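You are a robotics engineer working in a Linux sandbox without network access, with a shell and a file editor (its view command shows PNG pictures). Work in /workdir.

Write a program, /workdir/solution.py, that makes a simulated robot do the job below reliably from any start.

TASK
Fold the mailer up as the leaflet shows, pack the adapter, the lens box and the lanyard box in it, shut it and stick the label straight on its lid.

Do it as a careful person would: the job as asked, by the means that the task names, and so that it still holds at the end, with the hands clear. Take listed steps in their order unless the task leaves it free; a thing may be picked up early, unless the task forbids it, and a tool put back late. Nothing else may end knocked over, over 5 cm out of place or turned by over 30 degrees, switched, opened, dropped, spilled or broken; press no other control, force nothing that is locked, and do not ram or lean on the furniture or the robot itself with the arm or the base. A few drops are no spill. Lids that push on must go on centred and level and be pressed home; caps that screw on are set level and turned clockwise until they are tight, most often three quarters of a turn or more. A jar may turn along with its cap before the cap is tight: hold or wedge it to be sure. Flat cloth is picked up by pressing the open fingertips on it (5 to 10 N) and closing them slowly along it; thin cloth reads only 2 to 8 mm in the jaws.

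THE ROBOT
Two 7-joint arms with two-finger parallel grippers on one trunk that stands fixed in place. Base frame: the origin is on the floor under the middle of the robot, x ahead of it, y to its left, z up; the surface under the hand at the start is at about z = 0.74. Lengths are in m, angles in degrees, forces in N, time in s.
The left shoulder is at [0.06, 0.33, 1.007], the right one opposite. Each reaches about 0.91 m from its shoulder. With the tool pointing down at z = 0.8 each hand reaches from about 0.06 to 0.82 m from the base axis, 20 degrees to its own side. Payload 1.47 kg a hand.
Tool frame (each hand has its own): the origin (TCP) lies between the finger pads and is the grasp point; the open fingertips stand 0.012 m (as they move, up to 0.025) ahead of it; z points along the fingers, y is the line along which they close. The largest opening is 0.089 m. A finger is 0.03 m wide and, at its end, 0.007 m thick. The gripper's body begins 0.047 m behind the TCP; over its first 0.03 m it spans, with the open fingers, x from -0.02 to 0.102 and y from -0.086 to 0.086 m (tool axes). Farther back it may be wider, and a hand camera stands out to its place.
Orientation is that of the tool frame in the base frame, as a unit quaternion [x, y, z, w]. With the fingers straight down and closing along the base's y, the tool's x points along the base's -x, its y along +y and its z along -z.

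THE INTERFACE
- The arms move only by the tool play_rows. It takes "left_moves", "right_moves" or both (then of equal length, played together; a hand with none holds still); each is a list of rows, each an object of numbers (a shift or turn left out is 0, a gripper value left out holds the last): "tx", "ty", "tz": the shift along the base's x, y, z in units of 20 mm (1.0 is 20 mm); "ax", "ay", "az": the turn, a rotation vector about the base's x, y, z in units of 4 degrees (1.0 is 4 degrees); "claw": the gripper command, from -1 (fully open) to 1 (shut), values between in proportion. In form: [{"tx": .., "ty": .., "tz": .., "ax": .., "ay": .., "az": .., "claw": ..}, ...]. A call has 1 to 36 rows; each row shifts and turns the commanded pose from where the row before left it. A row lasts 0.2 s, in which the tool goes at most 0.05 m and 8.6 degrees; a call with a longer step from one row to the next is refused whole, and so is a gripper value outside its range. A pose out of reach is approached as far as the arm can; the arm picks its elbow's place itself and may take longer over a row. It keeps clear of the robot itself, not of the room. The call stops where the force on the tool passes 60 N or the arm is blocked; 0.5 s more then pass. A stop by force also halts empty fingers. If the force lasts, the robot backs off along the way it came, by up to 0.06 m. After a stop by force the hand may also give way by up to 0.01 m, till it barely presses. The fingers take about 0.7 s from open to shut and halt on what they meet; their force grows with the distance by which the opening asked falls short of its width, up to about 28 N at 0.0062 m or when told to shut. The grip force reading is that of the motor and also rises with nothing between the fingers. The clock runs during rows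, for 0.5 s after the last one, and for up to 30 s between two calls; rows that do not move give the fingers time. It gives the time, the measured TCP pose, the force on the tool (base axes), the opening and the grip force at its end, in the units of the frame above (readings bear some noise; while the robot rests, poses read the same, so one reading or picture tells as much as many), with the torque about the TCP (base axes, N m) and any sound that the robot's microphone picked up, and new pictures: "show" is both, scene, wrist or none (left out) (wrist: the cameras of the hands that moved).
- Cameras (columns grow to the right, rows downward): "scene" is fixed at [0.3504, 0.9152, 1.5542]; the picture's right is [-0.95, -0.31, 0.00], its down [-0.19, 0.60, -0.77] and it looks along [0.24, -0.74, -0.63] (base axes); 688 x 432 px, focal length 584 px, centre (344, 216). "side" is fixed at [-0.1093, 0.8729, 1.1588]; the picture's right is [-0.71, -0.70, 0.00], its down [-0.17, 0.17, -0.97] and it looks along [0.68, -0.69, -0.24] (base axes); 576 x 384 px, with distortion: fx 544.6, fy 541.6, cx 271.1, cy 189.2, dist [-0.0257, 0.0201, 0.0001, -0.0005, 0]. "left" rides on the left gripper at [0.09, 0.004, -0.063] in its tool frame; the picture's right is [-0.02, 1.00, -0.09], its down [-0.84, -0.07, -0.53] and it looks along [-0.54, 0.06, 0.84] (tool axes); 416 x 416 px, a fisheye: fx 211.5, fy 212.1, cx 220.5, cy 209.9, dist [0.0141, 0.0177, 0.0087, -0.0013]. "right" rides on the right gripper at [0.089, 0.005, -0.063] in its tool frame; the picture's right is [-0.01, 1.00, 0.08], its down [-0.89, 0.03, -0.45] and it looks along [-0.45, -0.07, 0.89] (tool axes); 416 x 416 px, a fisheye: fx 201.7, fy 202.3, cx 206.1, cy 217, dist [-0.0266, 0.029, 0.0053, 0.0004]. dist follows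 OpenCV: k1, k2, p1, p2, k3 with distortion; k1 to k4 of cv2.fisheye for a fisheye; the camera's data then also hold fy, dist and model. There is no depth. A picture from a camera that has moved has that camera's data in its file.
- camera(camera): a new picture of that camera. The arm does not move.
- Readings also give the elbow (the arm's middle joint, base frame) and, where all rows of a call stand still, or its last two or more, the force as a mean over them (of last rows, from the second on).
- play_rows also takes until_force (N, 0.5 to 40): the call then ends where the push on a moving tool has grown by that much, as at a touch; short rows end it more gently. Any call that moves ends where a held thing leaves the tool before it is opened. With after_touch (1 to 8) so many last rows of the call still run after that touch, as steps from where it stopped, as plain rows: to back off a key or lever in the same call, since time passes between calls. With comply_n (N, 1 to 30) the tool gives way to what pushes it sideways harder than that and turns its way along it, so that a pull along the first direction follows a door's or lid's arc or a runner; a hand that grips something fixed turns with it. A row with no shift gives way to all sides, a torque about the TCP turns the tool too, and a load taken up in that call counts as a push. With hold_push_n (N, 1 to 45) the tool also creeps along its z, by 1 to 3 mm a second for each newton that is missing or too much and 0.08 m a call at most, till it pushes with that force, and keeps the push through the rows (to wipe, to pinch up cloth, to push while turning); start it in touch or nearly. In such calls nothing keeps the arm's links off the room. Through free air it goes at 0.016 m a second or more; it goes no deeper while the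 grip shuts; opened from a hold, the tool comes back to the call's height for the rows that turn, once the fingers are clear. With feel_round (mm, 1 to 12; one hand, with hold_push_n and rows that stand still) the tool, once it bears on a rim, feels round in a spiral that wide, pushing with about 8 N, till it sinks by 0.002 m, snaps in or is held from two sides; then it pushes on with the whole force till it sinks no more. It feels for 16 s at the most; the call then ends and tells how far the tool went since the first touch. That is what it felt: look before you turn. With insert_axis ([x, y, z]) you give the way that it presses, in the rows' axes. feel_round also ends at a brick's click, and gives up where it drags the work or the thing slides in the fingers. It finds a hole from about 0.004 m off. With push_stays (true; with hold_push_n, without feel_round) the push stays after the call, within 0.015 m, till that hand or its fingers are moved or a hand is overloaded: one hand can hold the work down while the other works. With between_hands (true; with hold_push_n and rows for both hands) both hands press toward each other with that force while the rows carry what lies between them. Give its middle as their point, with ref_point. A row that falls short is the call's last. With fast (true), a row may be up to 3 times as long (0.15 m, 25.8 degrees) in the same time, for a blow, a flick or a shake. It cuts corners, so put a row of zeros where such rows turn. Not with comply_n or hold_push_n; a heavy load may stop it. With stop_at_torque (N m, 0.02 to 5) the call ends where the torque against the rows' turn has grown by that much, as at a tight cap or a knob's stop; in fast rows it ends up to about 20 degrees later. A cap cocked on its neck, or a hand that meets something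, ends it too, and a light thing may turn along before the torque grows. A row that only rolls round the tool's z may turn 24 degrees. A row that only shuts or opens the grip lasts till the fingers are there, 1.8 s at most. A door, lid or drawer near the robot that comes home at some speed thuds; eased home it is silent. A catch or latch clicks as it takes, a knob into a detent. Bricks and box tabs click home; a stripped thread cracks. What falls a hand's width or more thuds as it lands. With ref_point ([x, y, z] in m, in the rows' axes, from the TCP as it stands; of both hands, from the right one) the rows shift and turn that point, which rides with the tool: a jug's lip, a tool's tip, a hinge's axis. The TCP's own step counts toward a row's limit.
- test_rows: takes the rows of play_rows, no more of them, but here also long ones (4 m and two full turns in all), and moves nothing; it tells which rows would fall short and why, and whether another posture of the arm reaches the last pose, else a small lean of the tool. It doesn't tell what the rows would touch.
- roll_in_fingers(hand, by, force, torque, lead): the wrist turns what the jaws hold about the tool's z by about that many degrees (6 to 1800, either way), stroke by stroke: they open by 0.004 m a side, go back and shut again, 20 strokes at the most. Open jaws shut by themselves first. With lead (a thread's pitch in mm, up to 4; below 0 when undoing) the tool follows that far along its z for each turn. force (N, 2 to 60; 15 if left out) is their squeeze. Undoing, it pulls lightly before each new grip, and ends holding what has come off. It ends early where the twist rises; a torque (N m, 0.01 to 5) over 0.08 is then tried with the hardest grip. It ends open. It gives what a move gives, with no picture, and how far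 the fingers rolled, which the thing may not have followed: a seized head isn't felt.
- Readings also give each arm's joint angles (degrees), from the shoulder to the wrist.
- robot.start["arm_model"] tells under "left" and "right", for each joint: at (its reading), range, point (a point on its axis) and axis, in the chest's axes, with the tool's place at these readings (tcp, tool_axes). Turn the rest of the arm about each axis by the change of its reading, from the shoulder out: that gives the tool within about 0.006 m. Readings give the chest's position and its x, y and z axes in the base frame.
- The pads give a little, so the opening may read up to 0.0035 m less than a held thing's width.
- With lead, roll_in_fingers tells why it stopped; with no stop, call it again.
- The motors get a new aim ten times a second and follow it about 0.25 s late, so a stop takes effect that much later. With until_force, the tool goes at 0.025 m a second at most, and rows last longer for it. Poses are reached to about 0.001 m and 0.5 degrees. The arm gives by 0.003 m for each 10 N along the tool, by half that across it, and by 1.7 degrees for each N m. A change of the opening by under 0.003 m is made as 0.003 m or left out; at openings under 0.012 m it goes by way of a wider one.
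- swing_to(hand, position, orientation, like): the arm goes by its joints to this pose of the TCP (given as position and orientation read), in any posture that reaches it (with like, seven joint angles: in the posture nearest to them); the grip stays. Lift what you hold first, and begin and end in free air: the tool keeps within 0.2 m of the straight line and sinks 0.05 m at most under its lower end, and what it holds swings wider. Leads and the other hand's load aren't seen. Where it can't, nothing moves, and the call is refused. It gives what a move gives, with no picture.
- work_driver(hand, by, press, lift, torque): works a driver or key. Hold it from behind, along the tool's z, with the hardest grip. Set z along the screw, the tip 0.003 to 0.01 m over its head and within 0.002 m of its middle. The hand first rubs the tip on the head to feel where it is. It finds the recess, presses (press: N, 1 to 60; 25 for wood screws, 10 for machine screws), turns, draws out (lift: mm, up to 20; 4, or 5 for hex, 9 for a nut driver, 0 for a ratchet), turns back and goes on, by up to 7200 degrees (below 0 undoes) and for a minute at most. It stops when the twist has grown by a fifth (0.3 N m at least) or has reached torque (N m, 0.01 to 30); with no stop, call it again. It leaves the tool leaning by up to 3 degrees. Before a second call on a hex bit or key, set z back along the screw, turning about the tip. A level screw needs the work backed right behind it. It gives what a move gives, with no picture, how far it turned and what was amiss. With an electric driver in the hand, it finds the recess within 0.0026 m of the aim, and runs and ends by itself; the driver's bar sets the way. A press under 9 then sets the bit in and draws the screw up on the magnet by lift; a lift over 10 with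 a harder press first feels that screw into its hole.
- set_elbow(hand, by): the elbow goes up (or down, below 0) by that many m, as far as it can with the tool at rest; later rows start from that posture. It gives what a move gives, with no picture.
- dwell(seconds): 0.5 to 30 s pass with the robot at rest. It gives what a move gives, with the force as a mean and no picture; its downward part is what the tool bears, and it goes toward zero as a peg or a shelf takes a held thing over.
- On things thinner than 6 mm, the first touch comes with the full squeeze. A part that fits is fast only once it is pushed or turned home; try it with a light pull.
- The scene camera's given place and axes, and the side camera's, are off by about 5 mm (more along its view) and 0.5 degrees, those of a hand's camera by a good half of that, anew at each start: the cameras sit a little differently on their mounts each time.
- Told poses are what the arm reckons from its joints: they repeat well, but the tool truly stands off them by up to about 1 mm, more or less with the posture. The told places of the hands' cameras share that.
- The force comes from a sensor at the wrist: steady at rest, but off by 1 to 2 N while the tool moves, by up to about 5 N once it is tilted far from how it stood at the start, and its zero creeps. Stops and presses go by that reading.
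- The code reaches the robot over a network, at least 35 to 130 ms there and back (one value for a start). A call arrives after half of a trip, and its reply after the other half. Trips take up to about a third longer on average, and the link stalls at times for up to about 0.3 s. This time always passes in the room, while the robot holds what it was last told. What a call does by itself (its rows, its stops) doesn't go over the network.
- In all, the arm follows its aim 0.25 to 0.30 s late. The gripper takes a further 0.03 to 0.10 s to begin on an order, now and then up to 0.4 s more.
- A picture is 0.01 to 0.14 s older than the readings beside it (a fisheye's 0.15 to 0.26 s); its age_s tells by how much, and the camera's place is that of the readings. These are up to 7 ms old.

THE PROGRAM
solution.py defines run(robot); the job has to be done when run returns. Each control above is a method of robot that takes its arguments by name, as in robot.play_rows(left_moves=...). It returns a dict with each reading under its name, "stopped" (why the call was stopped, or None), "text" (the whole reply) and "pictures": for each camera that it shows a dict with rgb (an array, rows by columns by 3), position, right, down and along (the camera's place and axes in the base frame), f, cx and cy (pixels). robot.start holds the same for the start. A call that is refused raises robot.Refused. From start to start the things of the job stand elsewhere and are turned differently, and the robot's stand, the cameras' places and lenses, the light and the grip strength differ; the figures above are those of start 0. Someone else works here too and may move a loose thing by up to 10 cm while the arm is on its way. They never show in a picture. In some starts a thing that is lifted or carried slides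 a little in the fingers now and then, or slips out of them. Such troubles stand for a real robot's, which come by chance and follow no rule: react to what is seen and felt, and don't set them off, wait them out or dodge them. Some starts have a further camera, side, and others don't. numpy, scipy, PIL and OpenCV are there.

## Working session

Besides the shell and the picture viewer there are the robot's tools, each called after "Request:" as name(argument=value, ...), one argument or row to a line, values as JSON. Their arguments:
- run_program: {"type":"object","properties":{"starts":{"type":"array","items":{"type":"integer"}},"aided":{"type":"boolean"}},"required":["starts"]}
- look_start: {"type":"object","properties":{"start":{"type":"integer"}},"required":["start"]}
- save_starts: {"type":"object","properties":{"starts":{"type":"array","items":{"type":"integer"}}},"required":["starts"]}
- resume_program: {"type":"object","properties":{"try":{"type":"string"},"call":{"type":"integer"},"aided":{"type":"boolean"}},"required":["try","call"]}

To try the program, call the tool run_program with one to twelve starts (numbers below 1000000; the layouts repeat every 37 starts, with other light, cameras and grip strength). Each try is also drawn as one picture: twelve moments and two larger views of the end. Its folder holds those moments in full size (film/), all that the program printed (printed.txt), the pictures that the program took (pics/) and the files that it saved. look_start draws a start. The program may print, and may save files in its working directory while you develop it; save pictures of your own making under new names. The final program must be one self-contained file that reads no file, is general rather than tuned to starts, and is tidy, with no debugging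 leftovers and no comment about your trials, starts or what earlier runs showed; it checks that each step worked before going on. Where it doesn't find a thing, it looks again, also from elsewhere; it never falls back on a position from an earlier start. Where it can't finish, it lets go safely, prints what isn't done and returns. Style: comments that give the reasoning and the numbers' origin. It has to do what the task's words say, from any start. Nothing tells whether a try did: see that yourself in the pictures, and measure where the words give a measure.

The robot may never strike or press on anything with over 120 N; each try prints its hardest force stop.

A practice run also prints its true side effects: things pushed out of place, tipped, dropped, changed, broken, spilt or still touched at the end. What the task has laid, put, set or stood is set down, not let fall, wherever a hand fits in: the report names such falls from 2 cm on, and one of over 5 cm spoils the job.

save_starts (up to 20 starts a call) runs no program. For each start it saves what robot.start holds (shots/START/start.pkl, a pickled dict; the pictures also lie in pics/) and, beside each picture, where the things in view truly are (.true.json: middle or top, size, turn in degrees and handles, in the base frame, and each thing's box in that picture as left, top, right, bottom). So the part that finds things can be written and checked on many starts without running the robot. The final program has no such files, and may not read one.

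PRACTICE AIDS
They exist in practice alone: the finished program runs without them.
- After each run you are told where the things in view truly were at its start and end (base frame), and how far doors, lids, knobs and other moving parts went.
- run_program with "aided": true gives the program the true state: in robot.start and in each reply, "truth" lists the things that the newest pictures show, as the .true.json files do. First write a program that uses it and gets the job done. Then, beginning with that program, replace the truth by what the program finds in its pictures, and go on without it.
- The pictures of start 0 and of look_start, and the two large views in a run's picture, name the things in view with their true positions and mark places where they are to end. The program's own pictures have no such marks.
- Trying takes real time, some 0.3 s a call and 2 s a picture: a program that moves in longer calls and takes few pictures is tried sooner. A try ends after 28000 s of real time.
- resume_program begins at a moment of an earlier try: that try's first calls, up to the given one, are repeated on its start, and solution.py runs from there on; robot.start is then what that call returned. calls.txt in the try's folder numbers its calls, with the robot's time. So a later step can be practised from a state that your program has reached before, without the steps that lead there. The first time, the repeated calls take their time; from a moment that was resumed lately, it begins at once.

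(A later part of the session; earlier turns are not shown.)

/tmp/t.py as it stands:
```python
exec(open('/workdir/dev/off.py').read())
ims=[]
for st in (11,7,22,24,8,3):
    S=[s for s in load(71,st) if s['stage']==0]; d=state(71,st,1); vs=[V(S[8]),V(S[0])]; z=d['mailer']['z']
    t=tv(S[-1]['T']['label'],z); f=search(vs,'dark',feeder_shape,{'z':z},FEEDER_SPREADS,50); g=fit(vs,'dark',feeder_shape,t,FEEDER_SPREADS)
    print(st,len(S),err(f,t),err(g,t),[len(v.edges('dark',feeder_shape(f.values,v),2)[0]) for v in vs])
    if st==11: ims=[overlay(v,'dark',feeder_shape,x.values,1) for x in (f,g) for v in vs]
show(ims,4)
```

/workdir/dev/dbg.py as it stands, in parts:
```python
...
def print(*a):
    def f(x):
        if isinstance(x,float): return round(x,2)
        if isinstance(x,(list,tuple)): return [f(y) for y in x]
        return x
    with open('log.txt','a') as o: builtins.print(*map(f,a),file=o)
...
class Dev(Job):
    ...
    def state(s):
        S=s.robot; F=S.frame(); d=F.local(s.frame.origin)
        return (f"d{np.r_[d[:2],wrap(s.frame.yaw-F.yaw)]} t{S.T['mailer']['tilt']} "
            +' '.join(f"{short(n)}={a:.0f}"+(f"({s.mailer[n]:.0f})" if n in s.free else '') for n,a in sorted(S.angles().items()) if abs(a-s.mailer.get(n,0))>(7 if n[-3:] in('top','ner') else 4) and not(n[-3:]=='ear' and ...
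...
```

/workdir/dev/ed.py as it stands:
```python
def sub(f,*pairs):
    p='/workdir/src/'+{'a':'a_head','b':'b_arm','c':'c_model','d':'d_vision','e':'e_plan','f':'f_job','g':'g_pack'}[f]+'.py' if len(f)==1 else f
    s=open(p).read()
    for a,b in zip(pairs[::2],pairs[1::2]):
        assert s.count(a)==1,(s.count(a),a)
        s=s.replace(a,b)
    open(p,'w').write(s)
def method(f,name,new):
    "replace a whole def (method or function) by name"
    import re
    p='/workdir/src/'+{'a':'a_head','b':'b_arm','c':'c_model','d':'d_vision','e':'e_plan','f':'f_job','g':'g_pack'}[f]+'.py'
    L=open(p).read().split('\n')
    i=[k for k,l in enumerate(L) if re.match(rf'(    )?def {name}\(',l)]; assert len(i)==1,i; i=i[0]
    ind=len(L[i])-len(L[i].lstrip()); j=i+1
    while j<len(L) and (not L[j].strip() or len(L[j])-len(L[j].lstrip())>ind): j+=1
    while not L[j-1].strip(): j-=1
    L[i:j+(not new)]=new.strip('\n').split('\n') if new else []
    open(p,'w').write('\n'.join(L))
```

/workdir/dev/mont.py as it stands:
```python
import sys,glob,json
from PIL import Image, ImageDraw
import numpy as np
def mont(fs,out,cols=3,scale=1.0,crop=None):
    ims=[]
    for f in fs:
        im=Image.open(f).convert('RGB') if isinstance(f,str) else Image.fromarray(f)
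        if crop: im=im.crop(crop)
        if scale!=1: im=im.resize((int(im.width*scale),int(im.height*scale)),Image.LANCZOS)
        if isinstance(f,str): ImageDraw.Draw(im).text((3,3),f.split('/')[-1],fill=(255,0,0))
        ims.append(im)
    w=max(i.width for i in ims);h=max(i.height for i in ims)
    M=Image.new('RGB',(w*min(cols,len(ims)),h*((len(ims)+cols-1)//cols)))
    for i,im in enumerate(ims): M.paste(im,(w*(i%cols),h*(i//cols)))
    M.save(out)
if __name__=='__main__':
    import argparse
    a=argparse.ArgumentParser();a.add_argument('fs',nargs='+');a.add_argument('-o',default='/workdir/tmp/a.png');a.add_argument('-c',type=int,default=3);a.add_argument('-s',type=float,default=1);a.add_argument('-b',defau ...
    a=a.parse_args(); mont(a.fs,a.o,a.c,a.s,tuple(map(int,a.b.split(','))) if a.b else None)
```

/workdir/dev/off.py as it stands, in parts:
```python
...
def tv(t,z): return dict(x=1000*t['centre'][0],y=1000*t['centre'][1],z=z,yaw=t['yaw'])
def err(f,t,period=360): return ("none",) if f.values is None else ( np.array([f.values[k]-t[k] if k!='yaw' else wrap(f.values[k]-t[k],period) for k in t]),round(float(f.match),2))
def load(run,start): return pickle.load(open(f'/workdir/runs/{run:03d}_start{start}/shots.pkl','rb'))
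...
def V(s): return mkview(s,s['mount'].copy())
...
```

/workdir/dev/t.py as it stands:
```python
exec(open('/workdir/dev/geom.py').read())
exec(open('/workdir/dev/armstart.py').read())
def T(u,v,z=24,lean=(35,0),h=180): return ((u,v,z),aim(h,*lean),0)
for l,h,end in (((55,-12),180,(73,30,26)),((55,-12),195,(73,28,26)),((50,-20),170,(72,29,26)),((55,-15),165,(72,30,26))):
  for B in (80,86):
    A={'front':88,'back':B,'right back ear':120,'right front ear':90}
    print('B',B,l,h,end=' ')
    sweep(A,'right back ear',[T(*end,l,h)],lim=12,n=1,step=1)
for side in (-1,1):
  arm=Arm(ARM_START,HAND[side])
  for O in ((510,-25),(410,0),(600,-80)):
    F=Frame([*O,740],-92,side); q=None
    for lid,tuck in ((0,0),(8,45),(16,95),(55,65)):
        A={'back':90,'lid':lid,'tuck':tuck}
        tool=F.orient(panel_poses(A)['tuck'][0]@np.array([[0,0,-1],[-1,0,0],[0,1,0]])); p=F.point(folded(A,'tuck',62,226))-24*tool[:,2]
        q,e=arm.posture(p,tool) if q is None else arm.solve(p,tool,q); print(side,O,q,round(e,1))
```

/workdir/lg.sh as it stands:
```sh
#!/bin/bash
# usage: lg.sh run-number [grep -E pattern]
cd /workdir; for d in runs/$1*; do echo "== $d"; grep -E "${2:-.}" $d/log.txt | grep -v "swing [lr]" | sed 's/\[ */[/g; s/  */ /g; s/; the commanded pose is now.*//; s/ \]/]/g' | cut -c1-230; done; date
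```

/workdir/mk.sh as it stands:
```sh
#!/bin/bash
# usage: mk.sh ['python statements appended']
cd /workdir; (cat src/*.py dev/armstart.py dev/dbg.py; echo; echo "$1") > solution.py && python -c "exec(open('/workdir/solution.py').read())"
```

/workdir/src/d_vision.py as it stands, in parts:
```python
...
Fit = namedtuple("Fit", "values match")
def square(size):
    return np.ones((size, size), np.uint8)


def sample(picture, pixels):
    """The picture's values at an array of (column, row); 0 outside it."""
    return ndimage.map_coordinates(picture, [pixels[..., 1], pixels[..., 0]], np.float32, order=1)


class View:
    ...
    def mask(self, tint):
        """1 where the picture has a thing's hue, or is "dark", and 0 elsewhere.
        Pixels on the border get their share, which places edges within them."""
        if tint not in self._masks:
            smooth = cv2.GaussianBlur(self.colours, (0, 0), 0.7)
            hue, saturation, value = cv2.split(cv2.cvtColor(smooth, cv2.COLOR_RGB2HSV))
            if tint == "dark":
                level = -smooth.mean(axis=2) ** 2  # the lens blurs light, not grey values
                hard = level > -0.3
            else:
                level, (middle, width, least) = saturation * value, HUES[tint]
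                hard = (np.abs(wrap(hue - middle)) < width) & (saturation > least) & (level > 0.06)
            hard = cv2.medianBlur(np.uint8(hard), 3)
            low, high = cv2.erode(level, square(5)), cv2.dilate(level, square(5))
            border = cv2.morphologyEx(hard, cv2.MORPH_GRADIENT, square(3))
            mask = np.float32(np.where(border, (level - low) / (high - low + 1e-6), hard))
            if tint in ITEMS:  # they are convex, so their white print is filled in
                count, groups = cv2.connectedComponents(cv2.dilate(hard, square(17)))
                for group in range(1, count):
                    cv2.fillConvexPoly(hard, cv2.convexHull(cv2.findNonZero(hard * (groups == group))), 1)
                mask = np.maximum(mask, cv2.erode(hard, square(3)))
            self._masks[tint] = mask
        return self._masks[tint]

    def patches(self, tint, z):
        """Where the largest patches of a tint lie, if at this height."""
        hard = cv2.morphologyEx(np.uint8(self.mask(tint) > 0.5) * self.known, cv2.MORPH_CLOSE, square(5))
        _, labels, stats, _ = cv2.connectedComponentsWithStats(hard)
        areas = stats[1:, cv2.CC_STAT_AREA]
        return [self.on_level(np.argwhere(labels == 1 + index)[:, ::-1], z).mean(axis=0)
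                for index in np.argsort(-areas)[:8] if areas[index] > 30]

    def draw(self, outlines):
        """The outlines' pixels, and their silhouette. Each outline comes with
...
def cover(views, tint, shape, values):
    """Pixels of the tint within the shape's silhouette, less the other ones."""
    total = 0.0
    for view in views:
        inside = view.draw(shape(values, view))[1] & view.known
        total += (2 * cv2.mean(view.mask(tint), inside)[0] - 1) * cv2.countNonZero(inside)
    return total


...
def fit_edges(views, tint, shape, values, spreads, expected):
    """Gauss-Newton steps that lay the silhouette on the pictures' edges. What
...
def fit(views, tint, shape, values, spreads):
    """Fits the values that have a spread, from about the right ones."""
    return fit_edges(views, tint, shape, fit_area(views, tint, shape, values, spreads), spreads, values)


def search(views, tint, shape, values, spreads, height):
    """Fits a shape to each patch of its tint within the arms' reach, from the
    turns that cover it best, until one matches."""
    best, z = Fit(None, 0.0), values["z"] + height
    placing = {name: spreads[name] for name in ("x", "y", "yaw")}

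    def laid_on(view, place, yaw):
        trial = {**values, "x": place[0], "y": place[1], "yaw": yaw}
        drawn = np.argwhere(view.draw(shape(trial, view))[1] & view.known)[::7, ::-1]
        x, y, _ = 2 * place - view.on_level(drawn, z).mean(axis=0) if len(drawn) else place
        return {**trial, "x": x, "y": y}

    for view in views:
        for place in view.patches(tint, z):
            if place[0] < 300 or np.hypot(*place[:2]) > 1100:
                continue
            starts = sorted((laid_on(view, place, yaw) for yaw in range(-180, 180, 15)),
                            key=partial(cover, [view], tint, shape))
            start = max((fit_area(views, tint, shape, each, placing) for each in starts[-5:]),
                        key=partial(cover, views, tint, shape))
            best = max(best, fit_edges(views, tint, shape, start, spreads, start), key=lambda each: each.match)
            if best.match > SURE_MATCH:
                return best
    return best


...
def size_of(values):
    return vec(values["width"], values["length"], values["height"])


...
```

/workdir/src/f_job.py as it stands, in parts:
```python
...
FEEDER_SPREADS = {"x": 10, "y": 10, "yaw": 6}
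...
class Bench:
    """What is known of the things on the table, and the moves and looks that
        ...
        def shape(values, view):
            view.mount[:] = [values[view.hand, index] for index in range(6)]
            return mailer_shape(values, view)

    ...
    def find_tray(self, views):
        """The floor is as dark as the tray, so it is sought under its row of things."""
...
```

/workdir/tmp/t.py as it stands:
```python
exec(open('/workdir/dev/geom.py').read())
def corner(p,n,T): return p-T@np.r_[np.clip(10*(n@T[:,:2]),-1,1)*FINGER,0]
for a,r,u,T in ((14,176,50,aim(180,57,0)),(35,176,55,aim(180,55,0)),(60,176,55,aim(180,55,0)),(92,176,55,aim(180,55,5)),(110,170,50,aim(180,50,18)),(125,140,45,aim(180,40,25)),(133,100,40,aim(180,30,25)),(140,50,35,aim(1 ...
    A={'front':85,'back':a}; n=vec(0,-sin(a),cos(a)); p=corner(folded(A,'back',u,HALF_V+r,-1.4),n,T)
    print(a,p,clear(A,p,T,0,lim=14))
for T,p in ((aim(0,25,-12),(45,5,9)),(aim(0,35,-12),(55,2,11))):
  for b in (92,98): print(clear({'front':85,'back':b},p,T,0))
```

View /workdir/tmp/a.png

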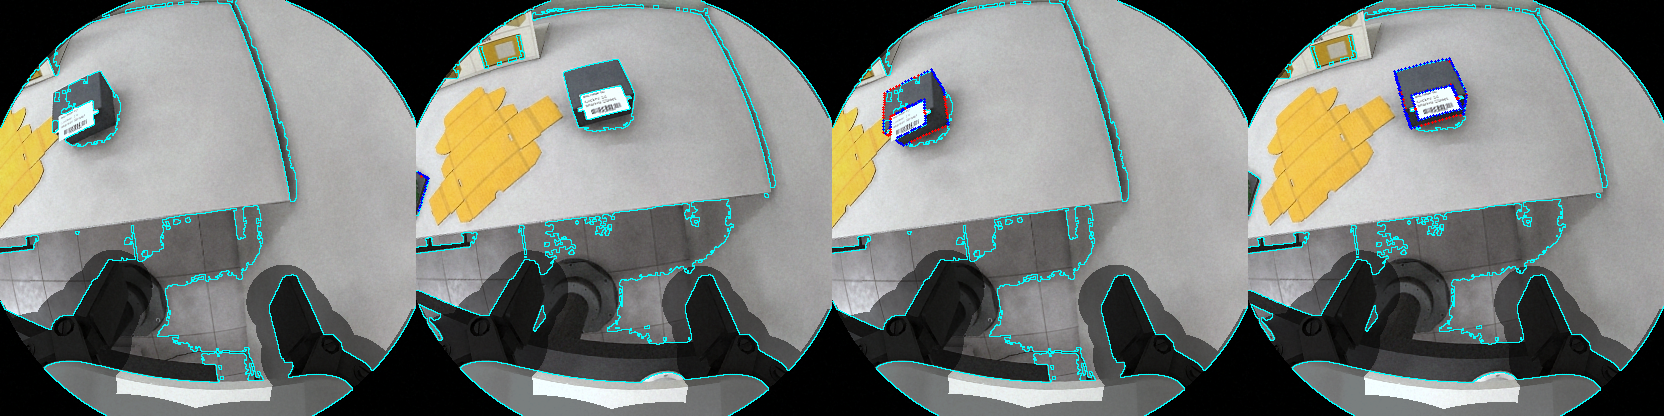

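```bash
cd /workdir/dev && python - <<'E'
exec(open('ed.py').read())
sub('d','''            border = cv2.morphologyEx(hard, cv2.MORPH_GRADIENT, square(3))
''','''            border = cv2.morphologyEx(hard, cv2.MORPH_GRADIENT, square(3))
            if tint == "dark":  # against a shadow, or where it shines, only a step shows the edge
                border |= (low < 1.7 * high) & (high > -0.5) & (high - low > 0.08)
''','''            best = max(best, fit_edges(views, tint, shape, start, spreads, start), key=lambda each: each.match)
            if best.match''','''            found = fit_edges(views, tint, shape, start, spreads, start)
            if found.match > best.match and in_sight(view, found.values) > 0.6:
                best = found
            if best.match''','''    for view in views:
        for place in view.patches(tint, z):''','''    def in_sight(view, trial):
        """One corner at the picture's rim might be that of anything."""
        return sample(view.known, np.vstack(view.draw(shape(trial, view))[0])).mean()

    for view in views:
        for place in view.patches(tint, z):''')
E
cat >> /tmp/t.py <<'E'
s=[s for s in load(70,0) if s['n']==358][0]; t=tv(s['T']['label'],739.9); print(err(fit([V(s)],'dark',feeder_shape,t,FEEDER_SPREADS),t))
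for st in (11,7,22,24,8,3):
    S=[s for s in load(71,st) if s['stage']==0]; d=state(71,st,1); vs=[V(S[9]),V(S[1])]; z=d['mailer']['z']
    B=Bench.__new__(Bench); B.mailer=d['mailer']; B.find_tray(vs); print(st,err(Fit(B.tray,0),tv(S[-1]['T']['picking tray'],z),90),size_of(B.tray),S[-1]['T']['picking tray']['size'])
E
python /tmp/t.py
```

```text
11 10 (array([0.4, 0.2, 0. , 0.1]), 0.94) (array([0.4, 0.2, 0. , 0.1]), 0.94) [248, 312]
7 10 (array([-0.8, -0.1,  0. , -0.3]), 0.9) (array([-0.8, -0.1,  0. , -0.3]), 0.9) [212, 257]
22 10 (array([-1.8,  0.4,  0. , -0.4]), 0.97) (array([-1.8,  0.4,  0. , -0.4]), 0.97) [184, 219]
24 10 (array([-1.3,  0.5,  0. , -0. ]), 0.96) (array([-1.3,  0.5,  0. , -0. ]), 0.96) [240, 215]
8 10 (array([-1.3, -1.1,  0. ,  0.7]), 0.99) (array([-1.3, -1.1,  0. ,  0.7]), 0.99) [187, 186]
3 10 (array([-0.7, -0.6,  0. ,  0.5]), 0.9) (array([-0.7, -0.6,  0. ,  0.5]), 0.9) [223, 191]
(array([ 0.1, -0.7,  0. , -0.1]), 0.96)
11 (array([-0.6, -0.5,  0. ,  0.2]), 0.0) [131.3 295.   10. ] [0.131, 0.296, 0.01]
7 (array([ 0. , -4.6,  0. ,  0.6]), 0.0) [118.8 285.   10. ] [0.117, 0.293, 0.01]Traceback (most recent call last):
  File "/tmp/t.py", line 12, in <module>
    B=Bench.__new__(Bench); B.mailer=d['mailer']; B.find_tray(vs); print(st,err(Fit(B.tray,0),tv(S[-1]['T']['picking tray'],z),90),size_of(B.tray),S[-1]['T']['picking tray']['size'])
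                                                                                                 ~~~~~~~~~~^^^^^^^^^^^^^^^^
KeyError: 'picking tray'
```

```bash
cd /workdir && ./mk.sh 'EXTRA=hang'; python -m pyflakes solution.py 2>/dev/null | head -5
```

```text
(no output)
```

Request:
run_program(
  starts=[3,11,24,7,22],
  aided=true,
)

```text
start 3: the program ran to its end; ended at 360 s after 204 calls; force stops 0; side effects: none; picture: runs/072_start3/film.png
truly, at the start (base frame, m): mailer middle [0.532, 0.009, 0.741], turned -115.0 degrees; adapter middle [0.497, 0.399, 0.756], turned 119.0 degrees; mailer inside top [0.535, 0.008, 0.743], turned -115.0 degrees; lens box middle [0.401, 0.361, 0.755], turned 22.0 degrees; lanyard box middle [0.597, 0.384, 0.752], turned -85.0 degrees; label middle [0.628, -0.334, 0.815], turned -52.0 degrees; mailer right front ear middle [0.418, -0.058, 0.741], turned to -0.0 degrees (shut 90.0, open 0.0); mailer right outer wall middle [0.479, -0.101, 0.741], turned to -0.0 degrees (shut 90.0, open 0.0); mailer right wall top middle [0.466, -0.131, 0.741], turned to -0.0 degrees (shut 90.0, open 0.0); mailer front wall middle [0.464, 0.042, 0.741], turned to 0.0 degrees (shut 90.0, open 0.0); mailer right inner wall middle [0.452, -0.159, 0.741], turned to -0.0 degrees (shut 90.0, open 0.0); mailer right back ear middle [0.552, -0.122, 0.741], turned to 0.0 degrees (shut 90.0, open 0.0); mailer back wall middle [0.6, -0.023, 0.741], turned to -0.0 degrees (shut 90.0, open 0.0); picking tray middle [0.505, 0.377, 0.744], turned -78.0 degrees; mailer right lid wing middle [0.623, -0.147, 0.741], turned to 0.0 degrees (shut 90.0, open 0.0); mailer left front ear middle [0.512, 0.14, 0.741], turned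 to -0.0 degrees (shut 90.0, open 0.0)
truly, at the end (base frame, m): mailer middle [0.579, 0.019, 0.77], turned -63.0 degrees; adapter middle [0.497, 0.399, 0.756], turned 119.0 degrees; mailer inside top [0.583, 0.021, 0.769], turned -63.0 degrees; lens box middle [0.401, 0.361, 0.755], turned 22.0 degrees; lanyard box middle [0.597, 0.384, 0.752], turned -85.0 degrees; label middle [0.628, -0.334, 0.815], turned -52.0 degrees; mailer front wall middle [0.56, 0.01, 0.823], turned to 85.2 degrees (shut 90.0, open 0.0); mailer right front ear middle [0.606, -0.09, 0.824], turned to -13.0 degrees (shut 90.0, open 0.0); mailer left inner wall middle [0.494, 0.185, 0.77], turned to 0.2 degrees (shut 90.0, open 0.0); mailer left front ear middle [0.506, 0.105, 0.824], turned to -12.8 degrees (shut 90.0, open 0.0); mailer left wall top middle [0.509, 0.157, 0.77], turned to -0.1 degrees (shut 90.0, open 0.0); picking tray middle [0.505, 0.377, 0.744], turned -78.0 degrees; mailer left outer wall middle [0.523, 0.128, 0.77], turned to 0.1 degrees (shut 90.0, open 0.0); mailer right outer wall middle [0.635, -0.09, 0.77], turned to 0.2 degrees (shut 90.0, open 0.0); mailer right wall top middle [0.649, -0.119, 0.77], turned to 1.1 degrees (shut 90.0, open 0.0); mailer left back ear middle [0.586, 0.146, 0.742], turned to 1.3 degrees (shut 90.0, open 0.0)
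truly, parts that move: mailer right front ear turns from 90 (shut) to 0 (open) degrees: -0 at the start, -29.1 to -0 on the way, -13 at the end; mailer right outer wall turns from 90 (shut) to 0 (open) degrees: -0 at the start, -0.1 to 11.1 on the way, 0.2 at the end; mailer right wall top turns from 90 (shut) to 0 (open) degrees: -0 at the start, -0.5 to 3.6 on the way, 1.1 at the end; mailer front wall turns from 90 (shut) to 0 (open) degrees: 0 at the start, 0 to 147.3 on the way, 85.2 at the end; mailer right inner wall turns from 90 (shut) to 0 (open) degrees: -0 at the start, -0.9 to 2.6 on the way, 1.2 at the end; mailer right back ear turns from 90 (shut) to 0 (open) degrees: 0 at the start, 0 to 4.6 on the way, 1.4 at the end; mailer back wall turns from 90 (shut) to 0 (open) degrees: -0 at the start, -0 to 37.6 on the way, 37.6 at the end; mailer right lid wing turns from 90 (shut) to 0 (open) degrees: 0 at the start, 0 to 1.4 on the way, 1.4 at the end

start 11: the program ran to its end; ended at 396 s after 214 calls; force stops 0; side effects: none; picture: runs/072_start11/film.png
truly, at the start (base frame, m): mailer middle [0.573, 0.144, 0.735], turned -49.0 degrees; adapter middle [0.517, 0.613, 0.75], turned -41.0 degrees; mailer inside top [0.576, 0.146, 0.736], turned -49.0 degrees; lens box middle [0.495, 0.54, 0.748], turned 20.0 degrees; lanyard box middle [0.485, 0.409, 0.746], turned -59.0 degrees; label middle [0.674, -0.142, 0.809], turned -67.0 degrees; picking tray middle [0.508, 0.517, 0.738], turned 162.0 degrees; mailer front wall middle [0.516, 0.095, 0.735], turned to 0.0 degrees (shut 90.0, open 0.0); mailer right front ear middle [0.589, 0.012, 0.735], turned to -0.0 degrees (shut 90.0, open 0.0); mailer left inner wall middle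 [0.452, 0.285, 0.735], turned to -0.0 degrees (shut 90.0, open 0.0); mailer left front ear middle [0.446, 0.179, 0.735], turned to -0.0 degrees (shut 90.0, open 0.0); mailer left wall top middle [0.473, 0.261, 0.735], turned to -0.0 degrees (shut 90.0, open 0.0); mailer left back ear middle [0.558, 0.275, 0.735], turned to 0.0 degrees (shut 90.0, open 0.0); mailer right outer wall middle [0.653, 0.051, 0.735], turned to -0.0 degrees (shut 90.0, open 0.0); mailer left lid wing middle [0.619, 0.319, 0.735], turned to 0.0 degrees (shut 90.0, open 0.0); mailer left outer wall middle [0.494, 0.236, 0.735], turned to -0.0 degrees (shut 90.0, open 0.0)
truly, at the end (base frame, m): mailer middle [0.577, 0.127, 0.765], turned -74.0 degrees; adapter middle [0.517, 0.613, 0.75], turned -41.0 degrees; mailer inside top [0.581, 0.128, 0.763], turned -74.0 degrees; lens box middle [0.495, 0.54, 0.748], turned 20.0 degrees; lanyard box middle [0.485, 0.409, 0.746], turned -59.0 degrees; label middle [0.674, -0.142, 0.809], turned -67.0 degrees; mailer front wall middle [0.559, 0.121, 0.818], turned to 85.8 degrees (shut 90.0, open 0.0); mailer left front ear middle [0.521, 0.223, 0.822], turned to -26.3 degrees (shut 90.0, open 0.0); mailer right front ear middle [0.583, 0.015, 0.821], turned to -19.9 degrees (shut 90.0, open 0.0); mailer left outer wall middle [0.543, 0.244, 0.765], turned to 0.1 degrees (shut 90.0, open 0.0); mailer left wall top middle [0.534, 0.276, 0.765], turned to 0.7 degrees (shut 90.0, open 0.0); mailer left inner wall middle [0.526, 0.306, 0.765], turned to 0.7 degrees (shut 90.0, open 0.0); mailer back wall middle [0.64, 0.145, 0.735], turned to 38.8 degrees (shut 90.0, open 0.0); mailer right outer wall middle [0.612, 0.009, 0.765], turned to 0.4 degrees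 (shut 90.0, open 0.0); mailer left back ear middle [0.607, 0.25, 0.735], turned to 1.0 degrees (shut 90.0, open 0.0); mailer right wall top middle [0.621, -0.022, 0.765], turned to 1.1 degrees (shut 90.0, open 0.0)
truly, parts that move: mailer front wall turns from 90 (shut) to 0 (open) degrees: 0 at the start, 0 to 154 on the way, 85.8 at the end; mailer right front ear turns from 90 (shut) to 0 (open) degrees: -0 at the start, -55.2 to 0.6 on the way, -19.9 at the end; mailer left inner wall turns from 90 (shut) to 0 (open) degrees: -0 at the start, -1.4 to 2.4 on the way, 0.7 at the end; mailer left front ear turns from 90 (shut) to 0 (open) degrees: -0 at the start, -55.2 to -0 on the way, -26.3 at the end; mailer left wall top turns from 90 (shut) to 0 (open) degrees: -0 at the start, -0.6 to 1.5 on the way, 0.7 at the end; mailer left back ear turns from 90 (shut) to 0 (open) degrees: 0 at the start, 0 to 1 on the way, 1 at the end; mailer right outer wall turns from 90 (shut) to 0 (open) degrees: -0 at the start, -0 to 10.3 on the way, 0.4 at the end; mailer left lid wing turns from 90 (shut) to 0 (open) degrees: 0 at the start, 0 to 16.9 on the way, 10.3 at the end

start 24: the program ran to its end; ended at 380 s after 227 calls; force stops 0; side effects: none; picture: runs/072_start24/film.png
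truly, at the start (base frame, m): mailer middle [0.531, -0.266, 0.747], turned -96.0 degrees; adapter middle [0.726, 0.182, 0.764], turned 27.0 degrees; mailer inside top [0.535, -0.266, 0.749], turned -96.0 degrees; lens box middle [0.65, 0.165, 0.761], turned 134.0 degrees; lanyard box middle [0.552, 0.132, 0.759], turned 21.0 degrees; label middle [0.562, -0.487, 0.821], turned -112.0 degrees; mailer right front ear middle [0.445, -0.367, 0.747], turned to -0.0 degrees (shut 90.0, open 0.0); mailer right outer wall middle [0.518, -0.387, 0.747], turned to -0.0 degrees (shut 90.0, open 0.0); mailer front wall middle [0.456, -0.257, 0.747], turned to 0.0 degrees (shut 90.0, open 0.0); mailer right wall top middle [0.514, -0.42, 0.747], turned to -0.0 degrees (shut 90.0, open 0.0); mailer right inner wall middle [0.511, -0.451, 0.747], turned to -0.0 degrees (shut 90.0, open 0.0); mailer right back ear middle [0.592, -0.383, 0.747], turned to 0.0 degrees (shut 90.0, open 0.0); mailer back wall middle [0.606, -0.274, 0.747], turned to -0.0 degrees (shut 90.0, open 0.0); mailer left inner wall middle [0.551, -0.08, 0.747], turned to -0.0 degrees (shut 90.0, open 0.0); label feeder middle [0.611, -0.507, 0.783], turned -112.0 degrees; mailer left front ear middle [0.469, -0.148, 0.747], turned to -0.0 degrees (shut 90.0, open 0.0)
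truly, at the end (base frame, m): mailer middle [0.639, -0.132, 0.763], turned -54.0 degrees; adapter middle [0.726, 0.182, 0.764], turned 27.0 degrees; mailer inside top [0.643, -0.13, 0.763], turned -54.0 degrees; lens box middle [0.65, 0.165, 0.761], turned 134.0 degrees; lanyard box middle [0.552, 0.132, 0.759], turned 21.0 degrees; label middle [0.562, -0.487, 0.821], turned -112.0 degrees; mailer front wall middle [0.61, -0.153, 0.807], turned to 86.3 degrees (shut 90.0, open 0.0); mailer left front ear middle [0.541, -0.069, 0.807], turned to -20.0 degrees (shut 90.0, open 0.0); mailer right front ear middle [0.669, -0.245, 0.807], turned to -15.6 degrees (shut 90.0, open 0.0); mailer left outer wall middle [0.568, -0.033, 0.763], turned to 0.1 degrees (shut 90.0, open 0.0); mailer left wall top middle [0.55, -0.006, 0.764], turned to 1.0 degrees (shut 90.0, open 0.0); mailer right outer wall middle [0.711, -0.232, 0.764], turned to 0.6 degrees (shut 90.0, open 0.0); mailer back wall middle [0.698, -0.091, 0.756], turned to 36.4 degrees (shut 90.0, open 0.0); mailer left inner wall middle [0.532, 0.02, 0.765], turned to 1.1 degrees (shut 90.0, open 0.0); mailer left back ear middle [0.633, -0.002, 0.756], turned to 1.3 degrees (shut 90.0, open 0.0); mailer right wall top middle [0.73, -0.258, 0.764], turned to 1.2 degrees (shut 90.0, open 0.0)
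truly, parts that move: mailer right front ear turns from 90 (shut) to 0 (open) degrees: -0 at the start, -46.3 to 0.6 on the way, -15.6 at the end; mailer right outer wall turns from 90 (shut) to 0 (open) degrees: -0 at the start, -0.6 to 10.2 on the way, 0.6 at the end; mailer front wall turns from 90 (shut) to 0 (open) degrees: 0 at the start, 0 to 151.6 on the way, 86.3 at the end; mailer right wall top turns from 90 (shut) to 0 (open) degrees: -0 at the start, -1.4 to 3.8 on the way, 1.2 at the end; mailer right inner wall turns from 90 (shut) to 0 (open) degrees: -0 at the start, -2.8 to 3 on the way, 1.2 at the end; mailer right back ear turns from 90 (shut) to 0 (open) degrees: 0 at the start, 0 to 4.1 on the way, 1.2 at the end; mailer back wall turns from 90 (shut) to 0 (open) degrees: -0 at the start, -0 to 39.1 on the way, 36.4 at the end; mailer left inner wall turns from 90 (shut) to 0 (open) degrees: -0 at the start, -1 to 1.2 on the way, 1.1 at the end

start 7: the program ran to its end; ended at 348 s after 201 calls; force stops 1, the hardest at 83 N; side effects: none; picture: runs/072_start7/film.png
truly, at the start (base frame, m): mailer middle [0.57, -0.02, 0.736], turned 135.0 degrees; adapter middle [0.515, 0.421, 0.753], turned -135.0 degrees; mailer inside top [0.567, -0.023, 0.737], turned 135.0 degrees; lens box middle [0.52, 0.325, 0.75], turned 32.0 degrees; lanyard box middle [0.548, 0.249, 0.748], turned -102.0 degrees; label middle [0.555, -0.272, 0.81], turned -109.0 degrees; picking tray middle [0.53, 0.348, 0.74], turned 179.0 degrees; mailer back wall middle [0.516, -0.074, 0.736], turned to -0.0 degrees (shut 90.0, open 0.0); mailer lid middle [0.464, -0.125, 0.736], turned to -0.0 degrees (shut 90.0, open 0.0); mailer right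 lid wing middle [0.392, -0.052, 0.736], turned to 0.0 degrees (shut 90.0, open 0.0); mailer right back ear middle [0.44, 0.006, 0.736], turned to 0.0 degrees (shut 90.0, open 0.0); mailer tuck flap middle [0.414, -0.175, 0.736], turned to -0.0 degrees (shut 90.0, open 0.0); mailer right outer wall middle [0.484, 0.067, 0.736], turned to -0.0 degrees (shut 90.0, open 0.0); mailer right inner wall middle [0.439, 0.112, 0.736], turned to -0.0 degrees (shut 90.0, open 0.0); mailer right wall top middle [0.461, 0.09, 0.736], turned to -0.0 degrees (shut 90.0, open 0.0); mailer right front ear middle [0.546, 0.11, 0.736], turned to -0.0 degrees (shut 90.0, open 0.0)
truly, at the end (base frame, m): mailer middle [0.602, -0.039, 0.748], turned -111.0 degrees; adapter middle [0.515, 0.421, 0.753], turned -135.0 degrees; mailer inside top [0.606, -0.04, 0.749], turned -111.0 degrees; lens box middle [0.52, 0.325, 0.75], turned 32.0 degrees; lanyard box middle [0.548, 0.249, 0.748], turned -102.0 degrees; label middle [0.555, -0.272, 0.81], turned -109.0 degrees; mailer right front ear middle [0.52, -0.124, 0.788], turned to -13.9 degrees (shut 90.0, open 0.0); mailer front wall middle [0.565, -0.024, 0.788], turned to 85.3 degrees (shut 90.0, open 0.0); mailer right wall top middle [0.545, -0.183, 0.748], turned to -0.6 degrees (shut 90.0, open 0.0); mailer right outer wall middle [0.557, -0.153, 0.748], turned to -0.0 degrees (shut 90.0, open 0.0); mailer left front ear middle [0.599, 0.079, 0.788], turned to -16.3 degrees (shut 90.0, open 0.0); picking tray middle [0.53, 0.348, 0.74], turned 179.0 degrees; mailer right inner wall middle [0.533, -0.212, 0.747], turned to -0.7 degrees (shut 90.0, open 0.0); mailer left inner wall middle [0.67, 0.134, 0.749], turned to -0.1 degrees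 (shut 90.0, open 0.0); mailer left wall top middle [0.658, 0.105, 0.749], turned to -0.3 degrees (shut 90.0, open 0.0); mailer right back ear middle [0.627, -0.167, 0.746], turned to -0.4 degrees (shut 90.0, open 0.0)
truly, parts that move: mailer back wall turns from 90 (shut) to 0 (open) degrees: -0 at the start, -0 to 45.5 on the way, 36.5 at the end; mailer lid turns from 90 (shut) to 0 (open) degrees: -0 at the start, -0 to 7.5 on the way, 0.6 at the end; mailer right lid wing turns from 90 (shut) to 0 (open) degrees: 0 at the start, 0 to 1.2 on the way, 1.1 at the end; mailer right back ear turns from 90 (shut) to 0 (open) degrees: 0 at the start, -0.9 to 4.5 on the way, -0.4 at the end; mailer tuck flap turns from 90 (shut) to 0 (open) degrees: -0 at the start, -1.2 to -0 on the way, -1.2 at the end; mailer right outer wall turns from 90 (shut) to 0 (open) degrees: -0 at the start, -0.9 to 11.5 on the way, -0 at the end; mailer right inner wall turns from 90 (shut) to 0 (open) degrees: -0 at the start, -0.8 to 2.6 on the way, -0.7 at the end; mailer right wall top turns from 90 (shut) to 0 (open) degrees: -0 at the start, -1 to 3.6 on the way, -0.6 at the end

start 22: the program ran to its end; ended at 408 s after 236 calls; force stops 0; side effects: none; picture: runs/072_start22/film.png
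truly, at the start (base frame, m): mailer middle [0.606, -0.177, 0.735], turned -57.0 degrees; adapter middle [0.707, 0.088, 0.751], turned -122.0 degrees; mailer inside top [0.61, -0.175, 0.736], turned -57.0 degrees; lens box middle [0.774, 0.119, 0.748], turned -48.0 degrees; lanyard box middle [0.855, 0.114, 0.746], turned 7.0 degrees; label middle [0.545, -0.553, 0.809], turned -118.0 degrees; mailer front wall middle [0.543, -0.218, 0.735], turned to 0.0 degrees (shut 90.0, open 0.0); mailer right front ear middle [0.604, -0.309, 0.735], turned to -0.0 degrees (shut 90.0, open 0.0); mailer left front ear middle [0.484, -0.125, 0.735], turned to -0.0 degrees (shut 90.0, open 0.0); mailer left inner wall middle [0.505, -0.021, 0.735], turned to -0.0 degrees (shut 90.0, open 0.0); mailer left wall top middle [0.522, -0.047, 0.735], turned to -0.0 degrees (shut 90.0, open 0.0); mailer right outer wall middle [0.673, -0.28, 0.735], turned to -0.0 degrees (shut 90.0, open 0.0); mailer left outer wall middle [0.539, -0.074, 0.735], turned to -0.0 degrees (shut 90.0, open 0.0); mailer right wall top middle [0.691, -0.307, 0.735], turned to -0.0 degrees (shut 90.0, open 0.0); mailer right inner wall middle [0.708, -0.333, 0.735], turned to -0.0 degrees (shut 90.0, open 0.0); mailer left back ear middle [0.608, -0.044, 0.735], turned to 0.0 degrees (shut 90.0, open 0.0)
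truly, at the end (base frame, m): mailer middle [0.547, -0.122, 0.763], turned -90.0 degrees; adapter middle [0.73, 0.084, 0.751], turned -104.0 degrees; mailer inside top [0.551, -0.122, 0.762], turned -90.0 degrees; lens box middle [0.779, 0.121, 0.748], turned -45.0 degrees; lanyard box middle [0.856, 0.114, 0.746], turned 8.0 degrees; label middle [0.545, -0.553, 0.809], turned -118.0 degrees; mailer right front ear middle [0.52, -0.231, 0.817], turned to -14.9 degrees (shut 90.0, open 0.0); mailer left front ear middle [0.518, -0.013, 0.818], turned to -19.5 degrees (shut 90.0, open 0.0); mailer left inner wall middle [0.547, 0.065, 0.764], turned to 0.6 degrees (shut 90.0, open 0.0); mailer left wall top middle [0.547, 0.033, 0.763], turned to 0.6 degrees (shut 90.0, open 0.0); mailer right inner wall middle [0.547, -0.308, 0.764], turned to 0.4 degrees (shut 90.0, open 0.0); mailer right wall top middle [0.547, -0.276, 0.763], turned to 0.1 degrees (shut 90.0, open 0.0); mailer left outer wall middle [0.547, 0.001, 0.763], turned to 0.3 degrees (shut 90.0, open 0.0); mailer right outer wall middle [0.547, -0.244, 0.763], turned to 0.1 degrees (shut 90.0, open 0.0); mailer front wall middle [0.525, -0.122, 0.815], turned to 85.5 degrees (shut 90.0, open 0.0); mailer left back ear middle [0.611, -0.012, 0.736], turned to 1.2 degrees (shut 90.0, open 0.0)
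truly, parts that move: mailer front wall turns from 90 (shut) to 0 (open) degrees: 0 at the start, 0 to 151.3 on the way, 85.5 at the end; mailer right front ear turns from 90 (shut) to 0 (open) degrees: -0 at the start, -45.3 to -0 on the way, -14.9 at the end; mailer left front ear turns from 90 (shut) to 0 (open) degrees: -0 at the start, -45.3 to 0.6 on the way, -19.5 at the end; mailer left inner wall turns from 90 (shut) to 0 (open) degrees: -0 at the start, -0 to 1.2 on the way, 0.6 at the end; mailer left wall top turns from 90 (shut) to 0 (open) degrees: -0 at the start, -0 to 1.3 on the way, 0.6 at the end; mailer right outer wall turns from 90 (shut) to 0 (open) degrees: -0 at the start, -4.5 to 11.1 on the way, 0.1 at the end; mailer left outer wall turns from 90 (shut) to 0 (open) degrees: -0 at the start, -0 to 8.6 on the way, 0.3 at the end; mailer right wall top turns from 90 (shut) to 0 (open) degrees: -0 at the start, -0.7 to 5.9 on the way, 0.1 at the end
```

```bash
cd /workdir && cat > ls.sh <<'E'
#!/bin/bash
# usage: ls.sh RUN [extra pattern]: only troubles, each under its stage
cd /workdir; ./lg.sh $1 | awk -v P="TROUBLE|FAILED|STOP|DONE|Error|hang|stuck|reach|REFUSED|thud|UTC${2:+|$2}" '/^==/{print;h="";next} /^##/{h=$0;next} $0~P{if(h)print h; h=""; print substr($0,1,170)}' | uniq
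E
chmod +x ls.sh; ./ls.sh 072
```

```text
== runs/072_start11
## 4 raise the back wall call 99 t=200
TROUBLE Trouble('the back wall has not come up')
TROUBLE Trouble('the mailer is not to be seen')
FAILED Trouble('the mailer is not to be seen')
== runs/072_start22
## 4 raise the back wall call 97 t=193
TROUBLE Trouble('the back wall has not come up')
## 5 crease the back wall call 145 t=270
 [163] STOP stopped in row 4 (right hand): the held thing left the tool
TROUBLE Trouble('the back wall does not stay up')
 [190] STOP stopped in row 4 (right hand): the held thing left the tool
TROUBLE Trouble('the back wall does not stay up')
 [217] STOP stopped in row 5 (right hand): the held thing left the tool
TROUBLE Trouble('the back wall does not stay up')
FAILED Trouble('the back wall does not stay up')
== runs/072_start24
## 5 crease the back wall call 116 t=222
TROUBLE Trouble('the mailer is not to be seen')
TROUBLE Trouble('the mailer does not stay in its place')
TROUBLE Trouble('the mailer is not to be seen')
FAILED Trouble('the mailer is not to be seen')
== runs/072_start3
## 4 raise the back wall call 98 t=190
TROUBLE Trouble('the back wall has not come up')
TROUBLE Trouble('the mailer does not stay in its place')
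FAILED Trouble('the mailer does not stay in its place')
== runs/072_start7
## 5 crease the back wall call 121 t=241
 [131] STOP stopped in row 4 (right hand): the held thing left the tool
TROUBLE Trouble('the back wall does not stay up')
 [153] STOP stopped in row 6 (left hand): the force on the tool passed its limit at 83 N (the readings are from after the stop); the commanded
TROUBLE Trouble('stopped in row 6 (left hand): the force on the tool passed its limit at 83 N (the readings are from after the stop)
TROUBLE Trouble('the mailer does not stay in its place')
FAILED Trouble('the mailer does not stay in its place')
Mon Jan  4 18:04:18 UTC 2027
```

```bash
cd /workdir && for s in 3 11 24 7 22; do ./lg.sh 072_start$s | awk '/^## 4/{f=1} f&&n++<6' | cut -c1-150; done; python dev/mont.py runs/072_start11/film/*0[6-9]* runs/072_start22/film/*0[6-7]* -c 3 -s 0.8; ls runs/072_start11/film
```

```text
## 4 raise the back wall call 98 t=190
 104 loc l m0.89/292 mv [0 -1 0] d[0.2 -0.4 -0.5] t0 F(83) B(-0) lid(1) 
 108 under L [-100 147 30] w0.0 [0 0 0] d[-4.8 -0.3 0.5] t17 F=90 RBE=4 RO=10 
 112 held L [-104 145 52] w0.0 [-1 0 -2] R [28 -10 5] w0.0 [0 2 23] d[-1.8 -2.3 0.5] t0 B=30 LW=16 lid=7 
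 118 loc l m0.85/266 mv [1 -7 6] d[-0.6 -1. -0.3] t0 LW=8 F(82) B(37) lid(-2) 
TROUBLE Trouble('the back wall has not come up')
## 4 raise the back wall call 99 t=200
 105 loc l m0.85/266 mv [0 0 0] d[-0.5 0. -0.2] t0 LFE=-26 RFE=-26 F(86) B(-1) lid(1) 
 109 under L [-99 149 30] w0.0 [1 0 1] d[-5.5 -2. -0.2] t17 RBE=4 RFE=-26 RO=10 
 113 held L [-101 148 52] w0.0 [0 0 -2] R [31 -4 6] w0.0 [-2 3 20] d[2.4 0.1 0.8] t0 B=29 LW=17 lid=7 
 119 loc l m0.68/226 mv [-3 -10 4] d[-0.7 -0.5 0.1] t0 LFE=-26 LW=10 F(86) B(35) lid(-2) 
TROUBLE Trouble('the back wall has not come up')
## 4 raise the back wall call 98 t=190
 102 loc l m0.93/241 mv [0 0 0] d[1.1 -0.6 -0.1] t0 F(85) B(-1) lid(2) 
 106 under L [-101 152 29] w0.0 [0 -1 0] d[-5.9 1.5 -0.1] t17 F=89 RBE=4 RO=10 
 110 held L [-105 149 52] w0.0 [-1 0 -2] R [31 -7 5] w0.0 [0 4 21] d[0.1 1.4 0.9] t0 B=28 LW=17 lid=7 
 116 loc l m0.80/188 mv [-1 -9 3] d[-1.6 -0.2 -0.2] t0 LW=11 F(85) B(41) lid(-1) 
## 5 crease the back wall call 116 t=222
## 4 raise the back wall call 100 t=196
 107 loc l m0.91/263 mv [1 0 0] d[0.8 -0.2 -0.4] t0 F(84) B(-0) lid(1) 
 111 under L [-101 150 30] w0.0 [0 0 0] d[-5.3 -0.1 0.6] t17 F=90 RBE=4 RO=11 
 115 held L [-101 151 52] w0.0 [-1 0 -3] R [29 -7 5] w0.0 [0 3 23] d[-0.3 0.7 -0.4] t0 B=28 LW=16 lid=8 
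 121 loc l m0.81/209 mv [3 -7 4] d[1.3 0.5 0.5] t0 LW=9 F(83) B(38) lid(-3) 
## 5 crease the back wall call 121 t=241
## 4 raise the back wall call 97 t=193
 101 loc l m0.90/308 mv [0 0 0] d[0.2 -0.8 -0.3] t0 F(84) B(-1) lid(1) 
 105 under L [-102 152 29] w0.0 [0 0 0] d[-6.7 2.3 -0.3] t17 F=90 RBE=4 RO=11 
 109 held L [-105 149 52] w0.0 [-1 1 -2] R [29 -7 5] w0.0 [0 4 22] d[-0.8 2.2 0.7] t0 B=28 LW=17 lid=7 
 115 loc l m0.84/309 mv [0 -8 1] d[-0.3 -1.5 -0.1] t0 LW=12 F(84) B(38) lid(-1) 
TROUBLE Trouble('the back wall has not come up')
00_0s.png
01_21s.png
02_45s.png
03_66s.png
04_93s.png
05_115s.png
06_145s.png
07_180s.png
08_227s.png
09_270s.png
10_339s.png
11_396s.png
```

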